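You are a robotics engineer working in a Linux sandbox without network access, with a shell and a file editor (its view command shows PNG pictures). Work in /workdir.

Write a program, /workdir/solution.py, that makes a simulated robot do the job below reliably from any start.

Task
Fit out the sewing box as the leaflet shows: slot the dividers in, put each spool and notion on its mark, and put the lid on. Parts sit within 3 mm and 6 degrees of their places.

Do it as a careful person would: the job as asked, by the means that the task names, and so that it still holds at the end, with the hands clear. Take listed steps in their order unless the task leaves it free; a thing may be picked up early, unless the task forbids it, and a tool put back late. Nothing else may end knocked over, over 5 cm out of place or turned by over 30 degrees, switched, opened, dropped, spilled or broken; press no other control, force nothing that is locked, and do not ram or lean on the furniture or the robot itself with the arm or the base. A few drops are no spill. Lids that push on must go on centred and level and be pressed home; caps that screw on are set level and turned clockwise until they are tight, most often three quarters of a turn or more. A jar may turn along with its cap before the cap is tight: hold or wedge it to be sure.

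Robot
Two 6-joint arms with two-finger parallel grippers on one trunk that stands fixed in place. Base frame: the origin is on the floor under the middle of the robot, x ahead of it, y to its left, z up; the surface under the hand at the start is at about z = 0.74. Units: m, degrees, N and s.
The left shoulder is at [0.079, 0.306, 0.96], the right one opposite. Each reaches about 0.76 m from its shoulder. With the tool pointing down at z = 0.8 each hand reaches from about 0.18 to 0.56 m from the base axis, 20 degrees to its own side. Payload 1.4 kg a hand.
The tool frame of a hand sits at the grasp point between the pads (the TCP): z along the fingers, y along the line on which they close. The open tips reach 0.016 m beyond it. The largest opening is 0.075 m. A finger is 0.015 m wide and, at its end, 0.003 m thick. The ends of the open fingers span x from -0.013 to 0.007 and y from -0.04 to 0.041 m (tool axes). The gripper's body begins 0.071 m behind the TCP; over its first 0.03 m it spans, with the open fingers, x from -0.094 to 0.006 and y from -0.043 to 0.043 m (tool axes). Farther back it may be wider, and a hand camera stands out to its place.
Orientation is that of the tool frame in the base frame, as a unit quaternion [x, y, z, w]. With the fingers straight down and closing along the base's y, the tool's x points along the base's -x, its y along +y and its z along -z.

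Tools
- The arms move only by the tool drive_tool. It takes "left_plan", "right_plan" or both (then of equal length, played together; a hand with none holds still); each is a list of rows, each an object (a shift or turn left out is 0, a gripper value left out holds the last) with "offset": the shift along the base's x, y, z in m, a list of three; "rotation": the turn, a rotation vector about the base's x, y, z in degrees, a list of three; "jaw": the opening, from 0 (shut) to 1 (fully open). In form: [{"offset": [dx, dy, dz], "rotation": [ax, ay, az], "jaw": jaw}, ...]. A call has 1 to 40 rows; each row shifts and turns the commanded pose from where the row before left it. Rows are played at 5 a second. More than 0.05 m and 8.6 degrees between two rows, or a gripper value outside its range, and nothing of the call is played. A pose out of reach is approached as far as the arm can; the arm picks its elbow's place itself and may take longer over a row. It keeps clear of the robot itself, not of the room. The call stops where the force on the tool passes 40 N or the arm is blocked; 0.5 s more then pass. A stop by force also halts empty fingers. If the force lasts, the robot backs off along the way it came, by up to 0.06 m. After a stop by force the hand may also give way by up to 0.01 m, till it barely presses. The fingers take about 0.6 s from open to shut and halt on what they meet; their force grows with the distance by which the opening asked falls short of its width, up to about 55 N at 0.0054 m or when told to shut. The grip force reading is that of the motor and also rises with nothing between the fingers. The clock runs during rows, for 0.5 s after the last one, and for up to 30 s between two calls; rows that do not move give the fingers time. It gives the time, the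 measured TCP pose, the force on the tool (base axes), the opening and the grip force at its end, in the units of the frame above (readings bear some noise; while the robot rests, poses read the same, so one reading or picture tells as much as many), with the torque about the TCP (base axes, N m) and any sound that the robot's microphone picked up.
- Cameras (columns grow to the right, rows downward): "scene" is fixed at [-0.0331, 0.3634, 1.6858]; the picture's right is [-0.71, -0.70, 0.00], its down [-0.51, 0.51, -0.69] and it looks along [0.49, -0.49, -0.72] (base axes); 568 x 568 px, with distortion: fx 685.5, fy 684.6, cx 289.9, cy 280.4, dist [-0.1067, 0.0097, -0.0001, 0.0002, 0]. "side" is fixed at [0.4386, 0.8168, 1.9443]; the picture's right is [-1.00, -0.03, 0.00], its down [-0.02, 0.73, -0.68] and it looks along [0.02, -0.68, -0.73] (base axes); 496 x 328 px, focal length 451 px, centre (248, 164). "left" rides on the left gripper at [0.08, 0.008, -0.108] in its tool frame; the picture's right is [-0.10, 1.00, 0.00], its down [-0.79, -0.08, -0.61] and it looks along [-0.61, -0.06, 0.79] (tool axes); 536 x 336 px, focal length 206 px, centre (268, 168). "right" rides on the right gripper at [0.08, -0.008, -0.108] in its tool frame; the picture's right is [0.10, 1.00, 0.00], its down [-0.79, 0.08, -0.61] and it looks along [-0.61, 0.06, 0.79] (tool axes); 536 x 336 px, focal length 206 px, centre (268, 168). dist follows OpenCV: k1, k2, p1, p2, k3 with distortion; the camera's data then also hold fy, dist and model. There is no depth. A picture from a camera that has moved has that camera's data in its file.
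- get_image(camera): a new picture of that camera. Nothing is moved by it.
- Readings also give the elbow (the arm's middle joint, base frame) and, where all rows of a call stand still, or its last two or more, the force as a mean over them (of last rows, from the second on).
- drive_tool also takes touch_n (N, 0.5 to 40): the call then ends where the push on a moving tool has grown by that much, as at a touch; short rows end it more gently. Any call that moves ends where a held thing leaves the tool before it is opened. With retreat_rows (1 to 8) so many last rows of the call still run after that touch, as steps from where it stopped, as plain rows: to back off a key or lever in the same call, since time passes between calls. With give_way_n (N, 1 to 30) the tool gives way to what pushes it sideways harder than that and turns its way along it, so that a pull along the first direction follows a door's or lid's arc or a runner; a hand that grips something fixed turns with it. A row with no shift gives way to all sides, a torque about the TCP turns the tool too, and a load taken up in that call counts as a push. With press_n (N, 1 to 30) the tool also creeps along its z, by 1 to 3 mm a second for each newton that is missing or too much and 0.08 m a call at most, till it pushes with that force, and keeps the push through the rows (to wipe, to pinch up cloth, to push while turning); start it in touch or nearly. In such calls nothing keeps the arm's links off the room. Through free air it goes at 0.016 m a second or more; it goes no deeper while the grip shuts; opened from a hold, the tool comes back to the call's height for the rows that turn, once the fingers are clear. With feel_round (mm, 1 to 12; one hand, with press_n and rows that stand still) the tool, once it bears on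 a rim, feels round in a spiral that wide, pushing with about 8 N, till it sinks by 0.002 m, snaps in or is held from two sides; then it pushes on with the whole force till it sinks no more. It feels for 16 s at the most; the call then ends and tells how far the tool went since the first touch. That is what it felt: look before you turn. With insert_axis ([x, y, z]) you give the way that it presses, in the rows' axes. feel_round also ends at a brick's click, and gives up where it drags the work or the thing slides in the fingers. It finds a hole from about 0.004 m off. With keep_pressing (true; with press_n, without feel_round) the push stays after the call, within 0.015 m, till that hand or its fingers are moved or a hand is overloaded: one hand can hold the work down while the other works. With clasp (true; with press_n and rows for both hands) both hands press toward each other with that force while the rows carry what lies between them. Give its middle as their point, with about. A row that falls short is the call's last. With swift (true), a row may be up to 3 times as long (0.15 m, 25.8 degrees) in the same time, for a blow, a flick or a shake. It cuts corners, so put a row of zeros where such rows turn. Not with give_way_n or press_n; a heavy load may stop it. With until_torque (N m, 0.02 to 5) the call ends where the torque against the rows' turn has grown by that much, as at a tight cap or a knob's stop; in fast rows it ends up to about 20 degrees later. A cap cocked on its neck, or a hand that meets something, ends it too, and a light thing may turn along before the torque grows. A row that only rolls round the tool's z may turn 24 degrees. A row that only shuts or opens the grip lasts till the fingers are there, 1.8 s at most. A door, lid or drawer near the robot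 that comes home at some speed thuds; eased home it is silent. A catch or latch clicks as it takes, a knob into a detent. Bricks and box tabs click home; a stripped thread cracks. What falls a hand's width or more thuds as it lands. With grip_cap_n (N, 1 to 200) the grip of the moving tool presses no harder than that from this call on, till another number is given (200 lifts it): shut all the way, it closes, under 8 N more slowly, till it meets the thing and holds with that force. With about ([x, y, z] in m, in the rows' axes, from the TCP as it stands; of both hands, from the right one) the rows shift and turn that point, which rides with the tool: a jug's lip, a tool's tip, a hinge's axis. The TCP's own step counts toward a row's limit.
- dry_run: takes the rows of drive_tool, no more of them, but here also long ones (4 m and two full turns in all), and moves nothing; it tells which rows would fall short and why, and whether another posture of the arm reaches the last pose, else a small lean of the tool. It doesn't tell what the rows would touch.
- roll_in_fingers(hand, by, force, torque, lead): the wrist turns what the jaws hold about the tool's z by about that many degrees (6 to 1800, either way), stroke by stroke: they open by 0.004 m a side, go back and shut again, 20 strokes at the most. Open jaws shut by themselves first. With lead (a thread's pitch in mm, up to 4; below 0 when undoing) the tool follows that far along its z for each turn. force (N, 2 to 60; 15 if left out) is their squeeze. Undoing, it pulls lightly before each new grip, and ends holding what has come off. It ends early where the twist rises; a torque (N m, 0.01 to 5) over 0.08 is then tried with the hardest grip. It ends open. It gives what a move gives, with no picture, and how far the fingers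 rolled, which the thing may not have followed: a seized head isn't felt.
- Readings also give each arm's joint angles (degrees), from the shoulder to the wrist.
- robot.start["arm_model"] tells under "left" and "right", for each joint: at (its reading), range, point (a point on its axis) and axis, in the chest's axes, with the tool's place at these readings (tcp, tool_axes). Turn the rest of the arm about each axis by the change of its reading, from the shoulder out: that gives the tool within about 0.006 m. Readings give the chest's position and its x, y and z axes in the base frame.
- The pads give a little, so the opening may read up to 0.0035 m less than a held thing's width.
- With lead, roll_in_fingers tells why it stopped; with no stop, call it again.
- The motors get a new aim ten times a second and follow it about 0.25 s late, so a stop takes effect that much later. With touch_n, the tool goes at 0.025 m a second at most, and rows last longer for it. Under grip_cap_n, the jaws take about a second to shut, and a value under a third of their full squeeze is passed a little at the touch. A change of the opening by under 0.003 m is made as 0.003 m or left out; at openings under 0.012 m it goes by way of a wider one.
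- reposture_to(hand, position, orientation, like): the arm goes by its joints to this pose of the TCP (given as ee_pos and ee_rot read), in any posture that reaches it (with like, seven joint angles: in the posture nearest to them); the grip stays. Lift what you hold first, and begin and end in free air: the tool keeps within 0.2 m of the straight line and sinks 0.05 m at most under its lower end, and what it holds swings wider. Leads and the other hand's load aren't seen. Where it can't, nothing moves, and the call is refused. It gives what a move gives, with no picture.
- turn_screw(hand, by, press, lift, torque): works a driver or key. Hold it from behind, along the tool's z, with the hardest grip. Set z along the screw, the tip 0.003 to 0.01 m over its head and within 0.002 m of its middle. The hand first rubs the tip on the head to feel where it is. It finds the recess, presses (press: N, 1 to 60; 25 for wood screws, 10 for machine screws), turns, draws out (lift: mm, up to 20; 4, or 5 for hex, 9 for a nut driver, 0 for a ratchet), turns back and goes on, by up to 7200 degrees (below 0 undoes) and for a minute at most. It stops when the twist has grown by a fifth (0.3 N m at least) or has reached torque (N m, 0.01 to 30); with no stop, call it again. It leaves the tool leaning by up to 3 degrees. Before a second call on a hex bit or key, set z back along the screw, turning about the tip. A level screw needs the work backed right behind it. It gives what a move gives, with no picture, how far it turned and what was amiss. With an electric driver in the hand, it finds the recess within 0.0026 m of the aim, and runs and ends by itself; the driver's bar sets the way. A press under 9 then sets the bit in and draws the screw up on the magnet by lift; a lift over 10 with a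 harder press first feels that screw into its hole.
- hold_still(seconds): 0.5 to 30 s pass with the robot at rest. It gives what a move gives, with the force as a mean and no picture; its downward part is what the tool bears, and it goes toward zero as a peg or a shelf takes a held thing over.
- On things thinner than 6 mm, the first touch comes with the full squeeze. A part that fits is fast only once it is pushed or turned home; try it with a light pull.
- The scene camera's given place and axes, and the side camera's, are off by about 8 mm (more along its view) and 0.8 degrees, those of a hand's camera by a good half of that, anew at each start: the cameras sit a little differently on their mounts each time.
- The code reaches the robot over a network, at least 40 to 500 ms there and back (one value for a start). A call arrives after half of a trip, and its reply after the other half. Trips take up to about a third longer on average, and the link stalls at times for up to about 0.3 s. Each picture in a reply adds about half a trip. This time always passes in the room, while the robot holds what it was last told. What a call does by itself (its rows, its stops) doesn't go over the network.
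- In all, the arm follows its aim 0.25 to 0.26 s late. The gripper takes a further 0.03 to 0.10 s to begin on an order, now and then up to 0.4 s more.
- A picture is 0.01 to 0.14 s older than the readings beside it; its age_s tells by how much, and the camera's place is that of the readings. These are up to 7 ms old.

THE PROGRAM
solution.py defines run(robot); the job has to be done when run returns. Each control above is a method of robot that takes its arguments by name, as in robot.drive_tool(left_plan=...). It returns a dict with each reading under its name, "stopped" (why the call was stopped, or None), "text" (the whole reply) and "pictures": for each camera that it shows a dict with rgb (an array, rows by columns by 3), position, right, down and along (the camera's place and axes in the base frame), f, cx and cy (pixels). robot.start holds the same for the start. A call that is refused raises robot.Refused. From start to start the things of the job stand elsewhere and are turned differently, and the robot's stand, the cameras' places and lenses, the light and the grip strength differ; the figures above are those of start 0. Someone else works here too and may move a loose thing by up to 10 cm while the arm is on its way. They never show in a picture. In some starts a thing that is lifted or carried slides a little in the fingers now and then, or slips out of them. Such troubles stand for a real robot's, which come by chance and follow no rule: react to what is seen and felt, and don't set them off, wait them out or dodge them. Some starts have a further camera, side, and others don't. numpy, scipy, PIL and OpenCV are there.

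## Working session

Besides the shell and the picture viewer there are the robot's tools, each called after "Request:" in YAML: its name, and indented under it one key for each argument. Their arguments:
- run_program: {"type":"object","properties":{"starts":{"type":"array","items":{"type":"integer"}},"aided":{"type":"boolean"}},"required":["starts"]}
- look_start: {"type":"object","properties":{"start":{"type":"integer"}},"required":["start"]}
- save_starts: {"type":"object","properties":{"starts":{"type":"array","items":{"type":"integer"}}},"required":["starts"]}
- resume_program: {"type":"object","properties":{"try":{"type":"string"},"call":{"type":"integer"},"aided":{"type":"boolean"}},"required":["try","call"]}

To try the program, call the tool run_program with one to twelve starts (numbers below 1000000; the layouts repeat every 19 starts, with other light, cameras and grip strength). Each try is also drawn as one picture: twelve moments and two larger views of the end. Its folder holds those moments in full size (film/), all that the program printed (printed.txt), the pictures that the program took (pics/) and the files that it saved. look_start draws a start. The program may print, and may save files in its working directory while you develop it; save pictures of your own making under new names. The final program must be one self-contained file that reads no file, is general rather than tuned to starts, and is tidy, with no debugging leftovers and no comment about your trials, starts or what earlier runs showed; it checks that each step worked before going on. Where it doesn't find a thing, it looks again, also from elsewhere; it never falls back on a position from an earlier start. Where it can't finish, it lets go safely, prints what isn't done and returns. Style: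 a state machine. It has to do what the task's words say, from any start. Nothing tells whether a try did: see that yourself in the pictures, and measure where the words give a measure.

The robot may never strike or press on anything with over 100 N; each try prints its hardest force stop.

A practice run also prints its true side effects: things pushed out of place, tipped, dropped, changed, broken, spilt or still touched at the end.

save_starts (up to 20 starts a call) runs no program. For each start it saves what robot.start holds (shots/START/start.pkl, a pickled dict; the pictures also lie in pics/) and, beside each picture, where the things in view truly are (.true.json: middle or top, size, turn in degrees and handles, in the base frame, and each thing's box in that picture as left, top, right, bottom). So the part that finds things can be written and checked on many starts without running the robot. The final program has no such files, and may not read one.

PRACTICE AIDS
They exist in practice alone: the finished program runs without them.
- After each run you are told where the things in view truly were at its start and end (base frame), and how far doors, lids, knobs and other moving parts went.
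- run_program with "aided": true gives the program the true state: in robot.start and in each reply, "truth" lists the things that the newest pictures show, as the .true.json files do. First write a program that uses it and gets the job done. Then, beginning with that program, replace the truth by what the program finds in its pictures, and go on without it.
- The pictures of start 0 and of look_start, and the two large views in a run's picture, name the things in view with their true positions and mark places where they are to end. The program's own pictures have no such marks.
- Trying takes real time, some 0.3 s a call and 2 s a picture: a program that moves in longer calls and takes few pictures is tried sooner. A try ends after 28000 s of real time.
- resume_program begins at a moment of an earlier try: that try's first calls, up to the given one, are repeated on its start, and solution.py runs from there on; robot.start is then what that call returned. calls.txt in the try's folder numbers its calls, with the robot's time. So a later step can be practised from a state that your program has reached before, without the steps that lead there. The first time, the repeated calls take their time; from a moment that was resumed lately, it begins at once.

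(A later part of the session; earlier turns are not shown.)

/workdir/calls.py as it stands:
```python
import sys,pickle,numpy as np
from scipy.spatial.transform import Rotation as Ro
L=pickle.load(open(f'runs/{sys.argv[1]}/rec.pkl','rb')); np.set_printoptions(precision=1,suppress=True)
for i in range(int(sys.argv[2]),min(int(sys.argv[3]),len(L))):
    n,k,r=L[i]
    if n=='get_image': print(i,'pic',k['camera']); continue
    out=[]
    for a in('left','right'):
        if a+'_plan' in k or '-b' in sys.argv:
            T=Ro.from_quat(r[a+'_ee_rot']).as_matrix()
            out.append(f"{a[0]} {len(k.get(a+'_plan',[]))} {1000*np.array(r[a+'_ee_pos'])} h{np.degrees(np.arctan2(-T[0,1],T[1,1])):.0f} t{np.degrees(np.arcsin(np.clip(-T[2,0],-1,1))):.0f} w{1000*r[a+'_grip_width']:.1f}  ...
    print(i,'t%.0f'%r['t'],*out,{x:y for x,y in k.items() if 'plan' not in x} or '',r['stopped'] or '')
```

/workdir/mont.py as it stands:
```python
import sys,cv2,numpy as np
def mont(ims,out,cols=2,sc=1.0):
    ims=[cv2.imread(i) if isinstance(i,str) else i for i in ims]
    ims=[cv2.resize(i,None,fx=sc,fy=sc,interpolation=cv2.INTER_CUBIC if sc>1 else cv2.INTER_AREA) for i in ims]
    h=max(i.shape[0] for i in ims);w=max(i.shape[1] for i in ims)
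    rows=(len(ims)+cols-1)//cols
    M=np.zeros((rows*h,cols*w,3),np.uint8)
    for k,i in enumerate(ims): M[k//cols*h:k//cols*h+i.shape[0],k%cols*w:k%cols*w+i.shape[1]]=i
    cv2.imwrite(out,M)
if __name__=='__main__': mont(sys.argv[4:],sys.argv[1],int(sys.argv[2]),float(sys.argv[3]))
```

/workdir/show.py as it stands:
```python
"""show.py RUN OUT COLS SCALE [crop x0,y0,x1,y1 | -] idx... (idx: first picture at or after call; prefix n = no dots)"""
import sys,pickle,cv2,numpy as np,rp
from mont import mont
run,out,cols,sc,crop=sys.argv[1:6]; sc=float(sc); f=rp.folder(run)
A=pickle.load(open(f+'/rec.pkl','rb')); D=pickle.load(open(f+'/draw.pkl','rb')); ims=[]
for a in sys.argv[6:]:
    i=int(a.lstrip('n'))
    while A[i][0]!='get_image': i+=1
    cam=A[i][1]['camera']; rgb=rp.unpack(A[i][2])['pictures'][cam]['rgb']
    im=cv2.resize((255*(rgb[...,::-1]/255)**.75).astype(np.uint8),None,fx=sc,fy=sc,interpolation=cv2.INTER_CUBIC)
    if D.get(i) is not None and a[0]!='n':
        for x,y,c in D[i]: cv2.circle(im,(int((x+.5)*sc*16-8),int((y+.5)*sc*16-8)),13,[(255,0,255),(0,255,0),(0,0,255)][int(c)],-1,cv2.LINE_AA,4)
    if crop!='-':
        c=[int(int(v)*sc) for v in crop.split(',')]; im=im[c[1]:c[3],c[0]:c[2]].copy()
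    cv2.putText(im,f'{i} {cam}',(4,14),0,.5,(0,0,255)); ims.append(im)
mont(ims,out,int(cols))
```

Request:
run_program:
  starts: [210,211,212,213,214,215,216,217,218,219]

```text
start 210: the program ran to its end; ended at 1163 s after 548 calls; force stops 0; side effects: none; picture: runs/031_start210/film.png
truly, at the start (base frame, m): sewing box middle [0.585, -0.075, 0.766], turned 98.0 degrees; long divider middle [0.588, 0.16, 0.766], turned 0.0 degrees; short divider middle [0.588, 0.202, 0.766], turned 0.0 degrees; short divider middle [0.588, 0.244, 0.766], turned 0.0 degrees; teal wooden spool middle [0.343, -0.183, 0.762], turned 175.0 degrees; blue wooden spool middle [0.466, 0.28, 0.77], turned 16.0 degrees; pink wooden spool middle [0.313, 0.098, 0.762], turned 116.0 degrees; yellow wooden spool middle [0.41, -0.114, 0.77], turned -134.0 degrees; brass thimble middle [0.421, 0.065, 0.76], turned 135.0 degrees; needle case middle [0.429, -0.234, 0.771], turned -165.0 degrees; red pincushion middle [0.372, 0.296, 0.765], turned -157.0 degrees; rolled measuring tape middle [0.366, 0.033, 0.749], turned 88.0 degrees; safety pin tin middle [0.312, -0.099, 0.761], turned 32.0 degrees; sewing box lid middle [0.591, -0.35, 0.776], turned -105.0 degrees; divider holder middle [0.588, 0.202, 0.754], turned -90.0 degrees; green project board middle [0.548, -0.028, 0.744], turned -90.0 degrees
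truly, at the end (base frame, m): sewing box middle [0.303, 0.005, 0.758], turned -90.0 degrees; long divider middle [0.303, 0.005, 0.76], turned -90.0 degrees; short divider middle [0.303, 0.04, 0.76], turned 0.0 degrees; short divider middle [0.303, -0.031, 0.76], turned 0.0 degrees; teal wooden spool middle [0.338, 0.093, 0.768], turned -117.0 degrees; blue wooden spool middle [0.337, 0.061, 0.768], turned -60.0 degrees; pink wooden spool middle [0.337, 0.021, 0.768], turned 60.0 degrees; yellow wooden spool middle [0.337, -0.012, 0.768], turned -83.0 degrees; brass thimble middle [0.337, -0.052, 0.758], turned 92.0 degrees; needle case middle [0.336, -0.082, 0.769], turned -177.0 degrees; red pincushion middle [0.27, 0.075, 0.767], turned -147.0 degrees; rolled measuring tape middle [0.27, 0.006, 0.755], turned 37.0 degrees; safety pin tin middle [0.27, -0.065, 0.767], turned 42.0 degrees; sewing box lid middle [0.303, 0.005, 0.794], turned -90.0 degrees; divider holder middle [0.588, 0.202, 0.754], turned -90.0 degrees
The sewing box is fitted out and closed.

start 211: the program ran to its end; ended at 1307 s after 579 calls; force stops 0; side effects: none; picture: runs/031_start211/film.png
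truly, at the start (base frame, m): sewing box middle [0.588, -0.128, 0.766], turned -90.0 degrees; long divider middle [0.588, 0.06, 0.766], turned 0.0 degrees; short divider middle [0.588, 0.102, 0.766], turned 0.0 degrees; short divider middle [0.588, 0.144, 0.766], turned 0.0 degrees; teal wooden spool middle [0.329, -0.16, 0.762], turned 108.0 degrees; blue wooden spool middle [0.344, 0.256, 0.762], turned 148.0 degrees; pink wooden spool middle [0.481, 0.259, 0.77], turned 70.0 degrees; yellow wooden spool middle [0.484, -0.106, 0.77], turned -110.0 degrees; brass thimble middle [0.456, -0.339, 0.76], turned -2.0 degrees; needle case middle [0.486, 0.105, 0.771], turned -145.0 degrees; red pincushion middle [0.414, 0.157, 0.769], turned 30.0 degrees; rolled measuring tape middle [0.389, -0.162, 0.757], turned 152.0 degrees; safety pin tin middle [0.407, -0.342, 0.769], turned -118.0 degrees; sewing box lid middle [0.626, -0.499, 0.775], turned -175.0 degrees; divider holder middle [0.588, 0.102, 0.754], turned -90.0 degrees; green project board middle [0.548, -0.128, 0.744], turned -90.0 degrees
truly, at the end (base frame, m): sewing box middle [0.307, 0.001, 0.758], turned -90.0 degrees; long divider middle [0.307, 0.001, 0.76], turned -90.0 degrees; short divider middle [0.307, 0.036, 0.76], turned 0.0 degrees; short divider middle [0.306, -0.035, 0.76], turned 0.0 degrees; teal wooden spool middle [0.341, 0.088, 0.768], turned 179.0 degrees; blue wooden spool middle [0.341, 0.056, 0.768], turned 65.0 degrees; pink wooden spool middle [0.341, 0.017, 0.768], turned -8.0 degrees; yellow wooden spool middle [0.341, -0.016, 0.768], turned -66.0 degrees; brass thimble middle [0.34, -0.056, 0.758], turned 89.0 degrees; needle case middle [0.341, -0.086, 0.769], turned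 163.0 degrees; red pincushion middle [0.273, 0.072, 0.767], turned -75.0 degrees; rolled measuring tape middle [0.272, 0.001, 0.755], turned -99.0 degrees; safety pin tin middle [0.273, -0.071, 0.767], turned -81.0 degrees; sewing box lid middle [0.307, 0.001, 0.794], turned -90.0 degrees; caddy middle [0.46, 0.656, 0.771], turned -90.0 degrees; green project board middle [0.548, -0.128, 0.744], turned -90.0 degrees
The box slipped out of the fingers.
The yellow spool slipped out of the fingers.
The pincushion slipped out of the fingers.
The pincushion slipped out of the fingers.
The sewing box is fitted out and closed.

start 212: the program ran to its end; ended at 994 s after 483 calls; force stops 0; side effects: none; picture: runs/031_start212/film.png
truly, at the start (base frame, m): sewing box middle [0.638, -0.228, 0.766], turned -90.0 degrees; long divider middle [0.638, -0.04, 0.766], turned 0.0 degrees; short divider middle [0.638, 0.002, 0.766], turned 0.0 degrees; short divider middle [0.638, 0.044, 0.766], turned 0.0 degrees; teal wooden spool middle [0.465, -0.265, 0.77], turned 31.0 degrees; blue wooden spool middle [0.386, -0.237, 0.762], turned 41.0 degrees; pink wooden spool middle [0.416, 0.159, 0.754], turned 92.0 degrees; yellow wooden spool middle [0.407, 0.099, 0.754], turned -86.0 degrees; brass thimble middle [0.384, -0.328, 0.752], turned -94.0 degrees; needle case middle [0.388, -0.292, 0.763], turned 162.0 degrees; red pincushion middle [0.453, -0.068, 0.769], turned 127.0 degrees; rolled measuring tape middle [0.428, -0.463, 0.754], turned -22.0 degrees; safety pin tin middle [0.474, -0.386, 0.769], turned 89.0 degrees; sewing box lid middle [0.651, -0.607, 0.776], turned 136.0 degrees; caddy middle [0.51, 0.556, 0.771], turned -90.0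 degrees; green project board middle [0.598, -0.228, 0.744], turned -90.0 degrees
truly, at the end (base frame, m): sewing box middle [0.331, 0.001, 0.758], turned -90.0 degrees; long divider middle [0.331, 0.001, 0.76], turned 89.0 degrees; short divider middle [0.331, 0.037, 0.76], turned 0.0 degrees; short divider middle [0.33, -0.035, 0.76], turned 0.0 degrees; teal wooden spool middle [0.365, 0.089, 0.768], turned 121.0 degrees; blue wooden spool middle [0.365, 0.055, 0.768], turned 115.0 degrees; pink wooden spool middle [0.365, 0.018, 0.768], turned 76.0 degrees; yellow wooden spool middle [0.364, -0.015, 0.768], turned -158.0 degrees; brass thimble middle [0.365, -0.056, 0.758], turned -5.0 degrees; needle case middle [0.364, -0.087, 0.769], turned -140.0 degrees; red pincushion middle [0.357, 0.019, 0.812], turned 74.0 degrees; rolled measuring tape middle [0.297, 0.002, 0.755], turned 98.0 degrees; safety pin tin middle [0.297, -0.07, 0.767], turned 143.0 degrees; sewing box lid middle [0.651, -0.607, 0.776], turned 136.0 degrees; caddy middle [0.51, 0.556, 0.771], turned -90.0 degrees; green project board middle [0.598, -0.228, 0.744], turned -90.0 degrees
The pincushion slipped out of the fingers.
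Not done: pincushion, lid

start 213: the program ran to its end; ended at 1394 s after 732 calls; force stops 0; side effects: none; picture: runs/031_start213/film.png
truly, at the start (base frame, m): sewing box middle [0.588, -0.178, 0.766], turned -90.0 degrees; long divider middle [0.588, 0.01, 0.766], turned 0.0 degrees; short divider middle [0.588, 0.052, 0.766], turned 0.0 degrees; short divider middle [0.588, 0.094, 0.766], turned 0.0 degrees; teal wooden spool middle [0.472, -0.153, 0.77], turned -140.0 degrees; blue wooden spool middle [0.364, 0.186, 0.754], turned -2.0 degrees; pink wooden spool middle [0.491, 0.158, 0.77], turned 68.0 degrees; yellow wooden spool middle [0.356, -0.106, 0.762], turned -33.0 degrees; brass thimble middle [0.403, -0.22, 0.76], turned -167.0 degrees; needle case middle [0.418, -0.444, 0.771], turned 162.0 degrees; red pincushion middle [0.278, -0.147, 0.761], turned 167.0 degrees; rolled measuring tape middle [0.48, -0.209, 0.757], turned 11.0 degrees; safety pin tin middle [0.294, -0.25, 0.761], turned -156.0 degrees; sewing box lid middle [0.667, -0.537, 0.774], turned -161.0 degrees; green project board middle [0.548, -0.178, 0.744], turned -90.0 degrees; caddy middle [0.46, 0.606, 0.771], turned -90.0 degrees
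truly, at the end (base frame, m): sewing box middle [0.31, 0.017, 0.758], turned -91.0 degrees; long divider middle [0.31, 0.017, 0.76], turned -91.0 degrees; short divider middle [0.31, 0.053, 0.76], turned -1.0 degrees; short divider middle [0.31, -0.019, 0.76], turned 0.0 degrees; teal wooden spool middle [0.345, 0.104, 0.768], turned -66.0 degrees; blue wooden spool middle [0.345, 0.072, 0.768], turned 175.0 degrees; pink wooden spool middle [0.344, 0.034, 0.768], turned 3.0 degrees; yellow wooden spool middle [0.344, 0.001, 0.768], turned -7.0 degrees; needle case middle [0.343, -0.071, 0.769], turned -123.0 degrees; red pincushion middle [0.279, 0.09, 0.767], turned -156.0 degrees; rolled measuring tape middle [0.277, 0.018, 0.755], turned 80.0 degrees; safety pin tin middle [0.277, -0.053, 0.767], turned -146.0 degrees; sewing box lid middle [0.311, 0.018, 0.794], turned -91.0 degrees; caddy middle [0.46, 0.606, 0.771], turned -90.0 degrees; green project board middle [0.548, -0.178, 0.744], turned -90.0 degrees
The blue spool slipped out of the fingers.
The thimble slipped out of the fingers.
The thimble slipped out of the fingers.
The sewing box is fitted out and closed.

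start 214: the program ran to its end; ended at 971 s after 490 calls; force stops 0; side effects: none; picture: runs/031_start214/film.png
truly, at the start (base frame, m): sewing box middle [0.588, -0.128, 0.766], turned -90.0 degrees; long divider middle [0.588, 0.06, 0.766], turned 0.0 degrees; short divider middle [0.588, 0.102, 0.766], turned 0.0 degrees; short divider middle [0.588, 0.144, 0.766], turned 0.0 degrees; teal wooden spool middle [0.443, 0.147, 0.77], turned -52.0 degrees; blue wooden spool middle [0.479, 0.288, 0.762], turned -4.0 degrees; pink wooden spool middle [0.348, 0.053, 0.762], turned 164.0 degrees; yellow wooden spool middle [0.487, 0.005, 0.77], turned 93.0 degrees; brass thimble middle [0.357, 0.136, 0.752], turned -92.0 degrees; needle case middle [0.291, -0.063, 0.763], turned -70.0 degrees; red pincushion middle [0.483, 0.217, 0.769], turned -90.0 degrees; rolled measuring tape middle [0.338, -0.181, 0.749], turned -61.0 degrees; safety pin tin middle [0.419, -0.297, 0.769], turned 58.0 degrees; sewing box lid middle [0.576, -0.454, 0.776], turned 110.0 degrees; green project board middle [0.548, -0.128, 0.744], turned -90.0 degrees; caddy middle [0.46, 0.656, 0.771], turned -90.0 degrees
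truly, at the end (base frame, m): sewing box middle [0.311, -0.015, 0.758], turned -90.0 degrees; long divider middle [0.31, -0.015, 0.76], turned -90.0 degrees; short divider middle [0.311, 0.021, 0.76], turned 0.0 degrees; short divider middle [0.31, -0.051, 0.76], turned 0.0 degrees; teal wooden spool middle [0.345, 0.073, 0.768], turned -124.0 degrees; blue wooden spool middle [0.345, 0.041, 0.768], turned -96.0 degrees; pink wooden spool middle [0.345, 0.001, 0.768], turned 122.0 degrees; yellow wooden spool middle [0.344, -0.031, 0.768], turned 131.0 degrees; brass thimble middle [0.344, -0.071, 0.758], turned -158.0 degrees; needle case middle [0.343, -0.103, 0.769], turned -58.0 degrees; red pincushion middle [0.276, 0.057, 0.767], turned -86.0 degrees; rolled measuring tape middle [0.277, -0.015, 0.755], turned -54.0 degrees; safety pin tin middle [0.277, -0.085, 0.767], turned 71.0 degrees; sewing box lid middle [0.311, -0.015, 0.794], turned -90.0 degrees; caddy middle [0.46, 0.656, 0.771], turned -90.0 degrees; green project board middle [0.548, -0.128, 0.744], turned -90.0 degrees
The sewing box is fitted out and closed.

start 215: the program ran to its end; ended at 1125 s after 577 calls; force stops 0; side effects: none; picture: runs/031_start215/film.png
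truly, at the start (base frame, m): sewing box middle [0.647, -0.21, 0.766], turned 66.0 degrees; long divider middle [0.638, 0.01, 0.766], turned 0.0 degrees; short divider middle [0.638, 0.052, 0.766], turned 0.0 degrees; short divider middle [0.638, 0.094, 0.766], turned 0.0 degrees; teal wooden spool middle [0.409, 0.091, 0.754], turned -94.0 degrees; blue wooden spool middle [0.41, 0.147, 0.754], turned -85.0 degrees; pink wooden spool middle [0.408, 0.02, 0.762], turned 39.0 degrees; yellow wooden spool middle [0.369, -0.097, 0.762], turned -5.0 degrees; brass thimble middle [0.398, -0.333, 0.752], turned 83.0 degrees; needle case middle [0.536, 0.095, 0.771], turned 151.0 degrees; red pincushion middle [0.48, -0.103, 0.769], turned -167.0 degrees; rolled measuring tape middle [0.454, -0.418, 0.757], turned 90.0 degrees; safety pin tin middle [0.389, -0.176, 0.761], turned -141.0 degrees; sewing box lid middle [0.636, -0.538, 0.776], turned 163.0 degrees; caddy middle [0.51, 0.606, 0.771], turned -90.0 degrees; green project board middle [0.598, -0.178, 0.744], turned -90.0 degrees
truly, at the end (base frame, m): sewing box middle [0.3, -0.012, 0.758], turned 90.0 degrees; long divider middle [0.3, -0.012, 0.76], turned -89.0 degrees; short divider middle [0.3, -0.048, 0.76], turned 1.0 degrees; short divider middle [0.299, 0.023, 0.76], turned 0.0 degrees; teal wooden spool middle [0.266, -0.099, 0.768], turned -91.0 degrees; blue wooden spool middle [0.265, -0.067, 0.768], turned -68.0 degrees; red pincushion middle [0.336, -0.082, 0.767], turned 166.0 degrees; safety pin tin middle [0.333, 0.059, 0.767], turned -116.0 degrees; sewing box lid middle [0.3, -0.012, 0.794], turned -90.0 degrees; caddy middle [0.51, 0.606, 0.771], turned -90.0 degrees; green project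 board middle [0.598, -0.178, 0.744], turned -90.0 degrees
The sewing box is fitted out and closed.

start 216: the program ran to its end; ended at 1170 s after 547 calls; force stops 0; side effects: none; picture: runs/031_start216/film.png
truly, at the start (base frame, m): sewing box middle [0.638, -0.128, 0.766], turned -90.0 degrees; long divider middle [0.638, 0.06, 0.766], turned 0.0 degrees; short divider middle [0.638, 0.102, 0.766], turned 0.0 degrees; short divider middle [0.638, 0.144, 0.766], turned 0.0 degrees; teal wooden spool middle [0.527, -0.214, 0.77], turned -69.0 degrees; blue wooden spool middle [0.449, 0.145, 0.77], turned 106.0 degrees; pink wooden spool middle [0.352, -0.035, 0.762], turned -82.0 degrees; yellow wooden spool middle [0.477, 0.039, 0.77], turned -47.0 degrees; brass thimble middle [0.413, -0.029, 0.752], turned -97.0 degrees; needle case middle [0.409, -0.243, 0.763], turned 156.0 degrees; red pincushion middle [0.531, 0.27, 0.769], turned 117.0 degrees; rolled measuring tape middle [0.348, -0.158, 0.749], turned 62.0 degrees; safety pin tin middle [0.427, -0.111, 0.766], turned 120.0 degrees; sewing box lid middle [0.647, -0.467, 0.776], turned 166.0 degrees; green project board middle [0.598, -0.128, 0.744], turned -90.0 degrees; caddy middle [0.51, 0.656, 0.771], turned -90.0 degrees
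truly, at the end (base frame, m): sewing box middle [0.309, 0.001, 0.758], turned -90.0 degrees; long divider middle [0.309, 0.001, 0.76], turned -90.0 degrees; short divider middle [0.309, 0.037, 0.76], turned 0.0 degrees; short divider middle [0.308, -0.034, 0.76], turned 0.0 degrees; teal wooden spool middle [0.344, 0.089, 0.768], turned 29.0 degrees; pink wooden spool middle [0.343, 0.018, 0.768], turned -39.0 degrees; yellow wooden spool middle [0.343, -0.015, 0.768], turned -98.0 degrees; brass thimble middle [0.343, -0.055, 0.758], turned -151.0 degrees; needle case middle [0.342, -0.086, 0.769], turned -159.0 degrees; rolled measuring tape middle [0.276, 0.0, 0.755], turned 135.0 degrees; safety pin tin middle [0.275, -0.069, 0.767], turned 121.0 degrees; sewing box lid middle [0.31, 0.002, 0.794], turned -90.0 degrees; caddy middle [0.51, 0.656, 0.771], turned -90.0 degrees
The sewing box is fitted out and closed.

start 217: the program ran to its end; ended at 985 s after 502 calls; force stops 0; side effects: none; picture: runs/031_start217/film.png
truly, at the start (base frame, m): sewing box middle [0.588, -0.078, 0.766], turned -90.0 degrees; long divider middle [0.588, 0.11, 0.766], turned 0.0 degrees; short divider middle [0.588, 0.152, 0.766], turned 0.0 degrees; short divider middle [0.588, 0.194, 0.766], turned 0.0 degrees; teal wooden spool middle [0.425, -0.051, 0.77], turned -177.0 degrees; blue wooden spool middle [0.471, 0.174, 0.77], turned 59.0 degrees; pink wooden spool middle [0.302, 0.117, 0.762], turned 154.0 degrees; yellow wooden spool middle [0.476, -0.1, 0.77], turned 146.0 degrees; brass thimble middle [0.424, 0.248, 0.76], turned -161.0 degrees; needle case middle [0.403, -0.092, 0.771], turned 115.0 degrees; red pincushion middle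 [0.492, 0.339, 0.765], turned 170.0 degrees; rolled measuring tape middle [0.41, -0.149, 0.757], turned 42.0 degrees; safety pin tin middle [0.438, -0.229, 0.769], turned -54.0 degrees; sewing box lid middle [0.496, -0.384, 0.776], turned -176.0 degrees; green project board middle [0.548, -0.078, 0.744], turned -90.0 degrees; caddy middle [0.46, 0.706, 0.771], turned -90.0 degrees
truly, at the end (base frame, m): sewing box middle [0.299, -0.032, 0.758], turned -91.0 degrees; long divider middle [0.299, -0.032, 0.76], turned -91.0 degrees; short divider middle [0.3, 0.004, 0.76], turned 0.0 degrees; short divider middle [0.299, -0.067, 0.76], turned -1.0 degrees; teal wooden spool middle [0.334, 0.056, 0.768], turned -119.0 degrees; blue wooden spool middle [0.334, 0.023, 0.768], turned -18.0 degrees; pink wooden spool middle [0.334, -0.015, 0.768], turned -176.0 degrees; yellow wooden spool middle [0.333, -0.049, 0.768], turned -147.0 degrees; brass thimble middle [0.332, -0.088, 0.758], turned 117.0 degrees; needle case middle [0.333, -0.12, 0.769], turned 154.0 degrees; red pincushion middle [0.266, 0.039, 0.767], turned 137.0 degrees; rolled measuring tape middle [0.266, -0.032, 0.755], turned 101.0 degrees; safety pin tin middle [0.265, -0.102, 0.767], turned -21.0 degrees; sewing box lid middle [0.496, -0.384, 0.776], turned -176.0 degrees; divider holder middle [0.588, 0.152, 0.754], turned -90.0 degrees; caddy middle [0.46, 0.706, 0.771], turned -90.0 degrees
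Not done: thimble, lid

start 218: the program ran to its end; ended at 1132 s after 526 calls; force stops 0; side effects: none; picture: runs/031_start218/film.png
truly, at the start (base frame, m): sewing box middle [0.588, -0.028, 0.766], turned -90.0 degrees; long divider middle [0.588, 0.16, 0.766], turned 0.0 degrees; short divider middle [0.588, 0.202, 0.766], turned 0.0 degrees; short divider middle [0.588, 0.244, 0.766], turned 0.0 degrees; teal wooden spool middle [0.362, 0.144, 0.762], turned 100.0 degrees; blue wooden spool middle [0.393, 0.036, 0.77], turned -57.0 degrees; pink wooden spool middle [0.471, 0.072, 0.77], turned -28.0 degrees; yellow wooden spool middle [0.476, 0.321, 0.77], turned 168.0 degrees; brass thimble middle [0.475, 0.011, 0.76], turned 158.0 degrees; needle case middle [0.482, -0.192, 0.771], turned -113.0 degrees; red pincushion middle [0.37, 0.297, 0.765], turned 54.0 degrees; rolled measuring tape middle [0.273, 0.082, 0.749], turned 141.0 degrees; safety pin tin middle [0.363, -0.061, 0.761], turned 118.0 degrees; sewing box lid middle [0.581, -0.389, 0.776], turned 20.0 degrees; green project board middle [0.548, -0.028, 0.744], turned -90.0 degrees; divider holder middle [0.588, 0.202, 0.754], turned -90.0 degrees
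truly, at the end (base frame, m): sewing box middle [0.307, -0.013, 0.758], turned -90.0 degrees; long divider middle [0.307, -0.013, 0.76], turned -90.0 degrees; short divider middle [0.308, 0.023, 0.76], turned 0.0 degrees; short divider middle [0.307, -0.049, 0.76], turned 1.0 degrees; teal wooden spool middle [0.342, 0.075, 0.768], turned 45.0 degrees; blue wooden spool middle [0.341, 0.043, 0.768], turned -115.0 degrees; pink wooden spool middle [0.341, 0.003, 0.768], turned -81.0 degrees; yellow wooden spool middle [0.341, -0.03, 0.768], turned 79.0 degrees; brass thimble middle [0.341, -0.069, 0.758], turned 113.0 degrees; red pincushion middle [0.272, 0.057, 0.767], turned 54.0 degrees; rolled measuring tape middle [0.274, -0.013, 0.755], turned 85.0 degrees; safety pin tin middle [0.274, -0.084, 0.767], turned 119.0 degrees; sewing box lid middle [0.307, -0.013, 0.794], turned 90.0 degrees; divider holder middle [0.588, 0.202, 0.754], turned -90.0 degrees
The sewing box is fitted out and closed.

start 219: the program ran to its end; ended at 1290 s after 540 calls; force stops 0; side effects: none; picture: runs/031_start219/film.png
truly, at the start (base frame, m): sewing box middle [0.6, -0.142, 0.766], turned 96.0 degrees; long divider middle [0.588, 0.06, 0.766], turned 0.0 degrees; short divider middle [0.588, 0.102, 0.766], turned 0.0 degrees; short divider middle [0.588, 0.144, 0.766], turned 0.0 degrees; teal wooden spool middle [0.458, -0.017, 0.77], turned -104.0 degrees; blue wooden spool middle [0.26, 0.011, 0.762], turned 84.0 degrees; pink wooden spool middle [0.447, 0.043, 0.77], turned 136.0 degrees; yellow wooden spool middle [0.338, -0.204, 0.762], turned 133.0 degrees; brass thimble middle [0.402, -0.311, 0.76], turned 140.0 degrees; needle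 case middle [0.451, -0.22, 0.771], turned 25.0 degrees; red pincushion middle [0.403, 0.205, 0.769], turned -76.0 degrees; rolled measuring tape middle [0.386, -0.042, 0.755], turned -131.0 degrees; safety pin tin middle [0.491, -0.309, 0.769], turned 171.0 degrees; sewing box lid middle [0.596, -0.509, 0.776], turned 82.0 degrees; green project board middle [0.548, -0.128, 0.744], turned -90.0 degrees; caddy middle [0.46, 0.656, 0.771], turned -90.0 degrees
truly, at the end (base frame, m): sewing box middle [0.307, -0.001, 0.758], turned 90.0 degrees; long divider middle [0.307, -0.001, 0.76], turned -90.0 degrees; short divider middle [0.307, -0.037, 0.76], turned 0.0 degrees; short divider middle [0.307, 0.034, 0.76], turned 0.0 degrees; teal wooden spool middle [0.273, -0.089, 0.768], turned -146.0 degrees; blue wooden spool middle [0.272, -0.056, 0.768], turned 75.0 degrees; pink wooden spool middle [0.273, -0.017, 0.768], turned 86.0 degrees; yellow wooden spool middle [0.272, 0.016, 0.768], turned -151.0 degrees; brass thimble middle [0.274, 0.054, 0.758], turned -127.0 degrees; needle case middle [0.273, 0.085, 0.769], turned 77.0 degrees; red pincushion middle [0.34, -0.072, 0.767], turned -54.0 degrees; rolled measuring tape middle [0.34, -0.002, 0.755], turned -117.0 degrees; sewing box lid middle [0.307, -0.001, 0.794], turned 90.0 degrees; caddy middle [0.46, 0.656, 0.771], turned -90.0 degrees; green project board middle [0.548, -0.128, 0.744], turned -90.0 degrees
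The sewing box is fitted out and closed.
```

```bash
cd /workdir; python3 brief.py 031_start21{0,1,2,3,4,5,6,7,8,9}
```

```text
== 031_start210
V
 pin t~ 
40 measuring tape: AfGCSRk
 pink~ box~ long 
136 first short divider: AfffGCS(REGRIP)GCuffffILRk [ 0. -0.2 -0. ] 0.1
 secon 
225 yellow spool: Affff<teal spool 0.0 False>GCuILRk [0.5 0.3 0.1] 0.2
253 SEARCH
 pink blue teal needl thimb pin t measu pincu 
507 REVIEW
 lid 
546 FINISH
== 031_start211
V
18 box: AGC !!stopped in row 14 (right hand): the held thing left the tool; the commanded pose is now the measured one ['stopped in row 14 (right hand): the h DROP
35 SEARCH
54 box: AfGCSRk
 long first 
144 second short divider: AGCuffff<measuring tape 0.95 [ 335.3 -223.7  749.8]>ILRk [ 0.1 -0.1 -0. ] 0.8
175 yellow spool: AG !!stopped in row 6 (right hand): the held thing left the tool; the commanded pose is now the measured one ['stopped in row 6 (right hand): the hel DROP
 yello 
221 pink spool: AGffffCuILRk [-0.3 0.4 0.1] 0.3
 blue teal 
309 needle case: AffffGCuILRk [-0.2 0.5 -0. ] 1.0
 thimb pin t measu 
416 pincushion: AG !!stopped in row 5 (left hand): the held thing left the tool; the commanded pose is now the measured one ['stopped in row 5 (left hand): the held DROP
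431 SEARCH
 pincu~ 
471 pincushion: AGC !!stopped in row 14 (left hand): the held thing left the tool; the commanded pose is now the measured one ['stopped in row 14 (left hand): the hel DROP
486 SEARCH
 pincu 
532 REVIEW
 lid 
577 FINISH
== 031_start212
V
 yello~ box~ 
64 long divider: AGCuILffffRk [-0. 0.3 -0.1] 0.7
102 first short divider: AGCS(REGRIP)GCuILRk [-0.7 0.2 0. ] 0.6
159 second short divider: AGCS(REGRIP)GCuffff<blue spool 0.92 [ 374.8 -178.7  761.9]>ILRk [-0.6 0.1 -0. ] 0.4
 yello pink~ pink 
296 blue spool: AGCufILRk [ 0.3 -0.5 -0.1] 2.0
 teal needl thimb pin t measu 
466 pincushion: AGC !!stopped in row 11 (right hand): the held thing left the tool; the commanded pose is now the measured one ['stopped in row 11 (right hand): the h DROP
482
482  [38.6 89.9 4.1] 84.3FINISH
== 031_start213
V
18 yellow spool: Affff<yellow spool 0.85 [337.3 -57.3 762.7]>
 yello~ box~ long 
95 first short divider: AGCS(REGRIP)GCufILRk [-0.7 0.1 0.1] 0.5
138 second short divider: AGCS(REGRIP)GCuILRk [-0.1 0. -0. ] 0.4
 yello pink blue~ 
270 blue spool: AGC !!stopped in row 24 (left hand): the held thing left the tool; the commanded pose is now the measured one ['stopped in row 24 (left hand): the hel DROP
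287 SEARCH
 blue 
336 teal spool: AGCuIuILRk [-1. -0.4 -0.1] 0.3
378 needle case: AGCufILRk [ 0.6 -0. -0. ] 0.6
409 thimble: AffffGC !!stopped in row 10 (right hand): the held thing left the tool; the commanded pose is now the measured one ['stopped in row 10 (right hand): the h DROP
425 thimble: Affff<thimble 0.0 False>
432 SEARCH
451 thimble: AGCSfffR !!None ['right hand out of reach, approached as far as the arm can: row 3 (row 3: joint 4 at its end (1 is at the shoulder); short by 0.008 m and kffff<thimble 0.93 [ 324.2 -166.8  749.2]>
475 thimble: A !!None ['right hand out of reach, approached as far as the arm can: row 1 (row 1: joint 4 at its end (1 is at the shoulder); short by 0.011 m and !
477 thimble: A !!None ['right hand out of reach, approached as far as the arm can: row 1 (row 1: joint 4 at its end (1 is at the shoulder); short by 0.017 m and !
 thimb~ 
501 thimble: AGC !!stopped in row 6 (right hand): the held thing left the tool; the commanded pose is now the measured one ['stopped in row 6 (right hand): the hel DROP
518 thimble: AfGCSRk
 thimb~ thimb pin t measu pincu 
688 REVIEW
692 lid: AGCuffffILRk [-0.1 -0. 0.1] 0.3
730 FINISH
== 031_start214
V
 pink~ needl~ box~ long first secon yello 
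217 pink spool: Affff<measuring tape 1.0 [ 273.3 -160.1  749.6]>GCuILRk [ 0.2 -0.1 0.1] 0.4
 blue teal needl thimb pin t measu pincu 
438 REVIEW
 lid 
488 FINISH
== 031_start215
V
 yello~ teal~ box~ box~ 
108 long divider: AGCufILRk [-0.5 -0.3 -0.1] 0.9
147 first short divider: AGCS(REGRIP)GCuILRk [ 0. 0.2 -0.2] 0.4
199 second short divider: AGCS(REGRIP)GCuILRk [ 0.6 0.3 -0. ] 0.3
 yello pink blue~ blue teal needl thimb pin t measu pincu 
538 REVIEWffff<thimble 0.62 [267.6  41.4 757.4]>
 lid 
575 FINISH
== 031_start216
V
 pink~ teal~ box~ box~ long 
138 first short divider: AGCS(REGRIP)GCuILRk [-0.6 -0.3 -0.1] 0.1
193 second short divider: AGCS(REGRIP)GCuILRk [-0.6 0.4 -0. ] 0.6
 yello pink blue teal needl thimb pin t 
444 measuring tape: AGCuffffILRk [ 1.5 0.8 -0.1] 0.1
 pincu 
500 REVIEW
 lid 
545 FINISH
== 031_start217
V
 yello~ box~ box~ long 
131 first short divider: AGCS(REGRIP)GCuILRk [ 0.2 -0.1 -0.2] 0.5
180 second short divider: AGCS(REGRIP)GCuILRk [ 0.4 0.4 -0. ] 0.2
 yello pink blue teal needl thimb 
408 pin tin: AGCuILRkffff<box 0.0 [300.6 -33.4 758. ]> [-0.6 0.1 -0. ] 0.0
 measu pincu 
496 REVIEWffffffff<thimble 0.87 [273.7 -13.2 755.2]>
501
501  [-75.7 -60.7 -2.4] 90.0FINISH
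== 031_start218
V
 pin t~ measu~ blue~ box~ 
102 long divider: AfGCuILRk [ 0. 0.2 -0.1] 0.7
 first secon yello pink blue teal needl thimb pin t measu pincu 
479 REVIEWffff<measuring tape 0.45 [276.6 -13.3 755.4]>
 lid 
523 FINISH
== 031_start219
V
 measu~ blue~ box~ longE 
119 first short divider: AGCS(REGRIP)GCuILRk [-0.4 -0.1 -0.3] 0.1
175 second short divider: AGCS(REGRIP)GCuILRk [-0.1 0.2 -0. ] 0.2
 yello pink blue teal needl thimb pin t measu pincu 
498 REVIEWf
 lid 
538 FINISH
```

```bash
cd /workdir; sed -n '/^\[496 /,$p' runs/031_start217/log.txt | cut -c1-260; python3 show.py 031_start217 v/a.png 2 1.6 - n498 498 n500 500; sed -n '/^\[466 /,$p' runs/031_start212/log.txt | cut -c1-200; python3 calls.py 031_start212 470 483 | cut -c1-150;  python3 show.py 031_start212 v/b.png 2 1.6 - n476 n480
```

```text
[496 t=956] CHOOSE 
[496 t=956] REVIEW pincushion
     look [('box', 336, 0.61), ('long divider', 97, 0.78), ('first short divider', 62, 0.65), ('second short divider', 68, 0.7), ('pincushion', 131, 0.64), ('pin tin', 183, 0.83), ('measuring tape', 61, 0.71), ('yellow spool', 86, 0.68), ('pink spool', 86, 0.6
     follow thimble 27 0.52 [  1.2 261.8 211.4]
     follow thimble 25 0.48 [  1.2 261.8 187.2]
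     follow thimble 14 0.66 [  1.2 261.8 270.3]
     follow thimble 14 0.64 [  1.2 261.8 266.7]
     look [('box', 261, 0.58), ('long divider', 104, 0.6), ('first short divider', 33, 1.0), ('second short divider', 91, 0.87), ('pincushion', 60, 0.58), ('pin tin', 103, 1.0), ('measuring tape', 58, 0.87), ('yellow spool', 84, 0.77), ('pink spool', 80, 0.71)
     follow thimble 33 0.29 [  0.8 202.5 217.8]
     follow thimble 28 0.45 [   0.8  202.5 -293.5]
     follow thimble 33 0.27 [  0.8 202.5 219. ]
     follow thimble 26 0.47 [   0.8  202.5 -137.3]
     relocate thimble 0.87 [273.7 -13.2 755.2]
   misfit long divider [ 0.1 -0.  -0.8] 0.5 deg -0.1
   misfit first short divider [ 0.4  0.  -0.7] 0.2 deg 0.2
   misfit second short divider [ 0.3  0.4 -0.7] 0.2 deg -0.0
   misfit yellow spool [ 0.4  0.  -0.1] 0.6 deg -22.2
   misfit pink spool [-0.8  0.1 -0. ] 0.6 deg -59.9
   misfit blue spool [-0.4  0.6  0.2] 0.8 deg 9.3
   misfit teal spool [-0.4  0.2 -0.2] 0.4 deg -40.9
   misfit needle case [ 1.1 -0.1 -0.2] 0.7 deg -74.5
   misfit thimble [-75.7 -60.7  -2.4] 90.0 deg -89.6
   misfit pin tin [-0.7 -0.1  0. ] 0.3 deg -66.5
   misfit measuring tape [-0.   0.3 -0.2] 0.1 deg -24.0
   misfit pincushion [ 1.  -0.8 -0.1] 0.2 deg 49.2
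[501 t=975] CHOOSE 
   plan thimble spot inf None
   plan thimble spot inf None
   plan thimble spot inf None
   plan thimble spot inf None
[501 t=975] CHOOSE 
   misfit thimble [-75.7 -60.7  -2.4] 90.0 deg -89.6
[501 t=975] FINISH 
[466 t=951] CHOOSE 
   plan pincushion final 0.96 ('right', 62, array([ 0.,  0., 33.]), 0)
[466 t=951] APPROACH pincushion
     look [('pincushion', 127, 0.79)]
     look [('pincushion', 151, 0.73)]
     look [('pincushion', 156, 0.7)]
[472 t=963] GRASP pincushion
   grasp miss [-0.5  0.1  0.4]
   width 44.900000000000006 46 15.5
     look [('pincushion', 126, 0.74)]
[477 t=973] CARRY pincushion
   !! stopped in row 11 (right hand): the held thing left the tool; the commanded pose is now the measured one ['stopped in row 11 (right hand): the held thing left the tool; the commanded pose is now
[478 t=977] DROPPED pincushion
     look []
[482 t=982] CHOOSE 
   plan pincushion spot inf None
   plan pincushion spot inf None
   plan pincushion spot inf None
   plan pincushion spot inf None
[482 t=982] CHOOSE 
   misfit pincushion [38.6 89.9  4.1] 84.3 deg -27.8
[482 t=982] FINISH 
470 pic right
471 t963 r 5 [452.4 -67.6 778.5] h82 t1 w61.9 F[-0.1  0.   0.3]  
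472 pic right
473 t965 r 4 [453.7 -66.4 780.4] h82 t1 w61.9 F[-0.7 -0.4  0. ]  
474 t968 r 6 [453.4 -66.4 779.3] h82 t1 w44.9 F[ 0.9  0.6 -0.5] {'grip_cap_n': 15} 
475 t970 r 9 [452.7 -67.8 806.8] h82 t1 w44.9 F[0.  0.  0.5]  
476 t973 r 7 [452.7 -69.4 844.9] h82 t1 w44.9 F[-0.8 -0.1 -1. ]  
477 pic right
478 t977 r 23 [352.9  17.4 851.5] h30 t1 w22.4 F[1.5 2.2 1.3]  stopped in row 11 (right hand): the held thing left the tool; the commanded pose is now
479 t978 r 2 [353.3  16.7 852.6] h30 t1 w0.0 F[ 1.3  1.  -0.1]  
480 t980 r 4 [353.2  17.2 851.4] h30 t1 w75.0 F[1.3 0.6 0.9] {'grip_cap_n': 200} 
481 t982 r 4 [353.2  17.2 851.4] h30 t1 w75.0 F[ 0.1 -0.6  1. ]  
482 pic right
```

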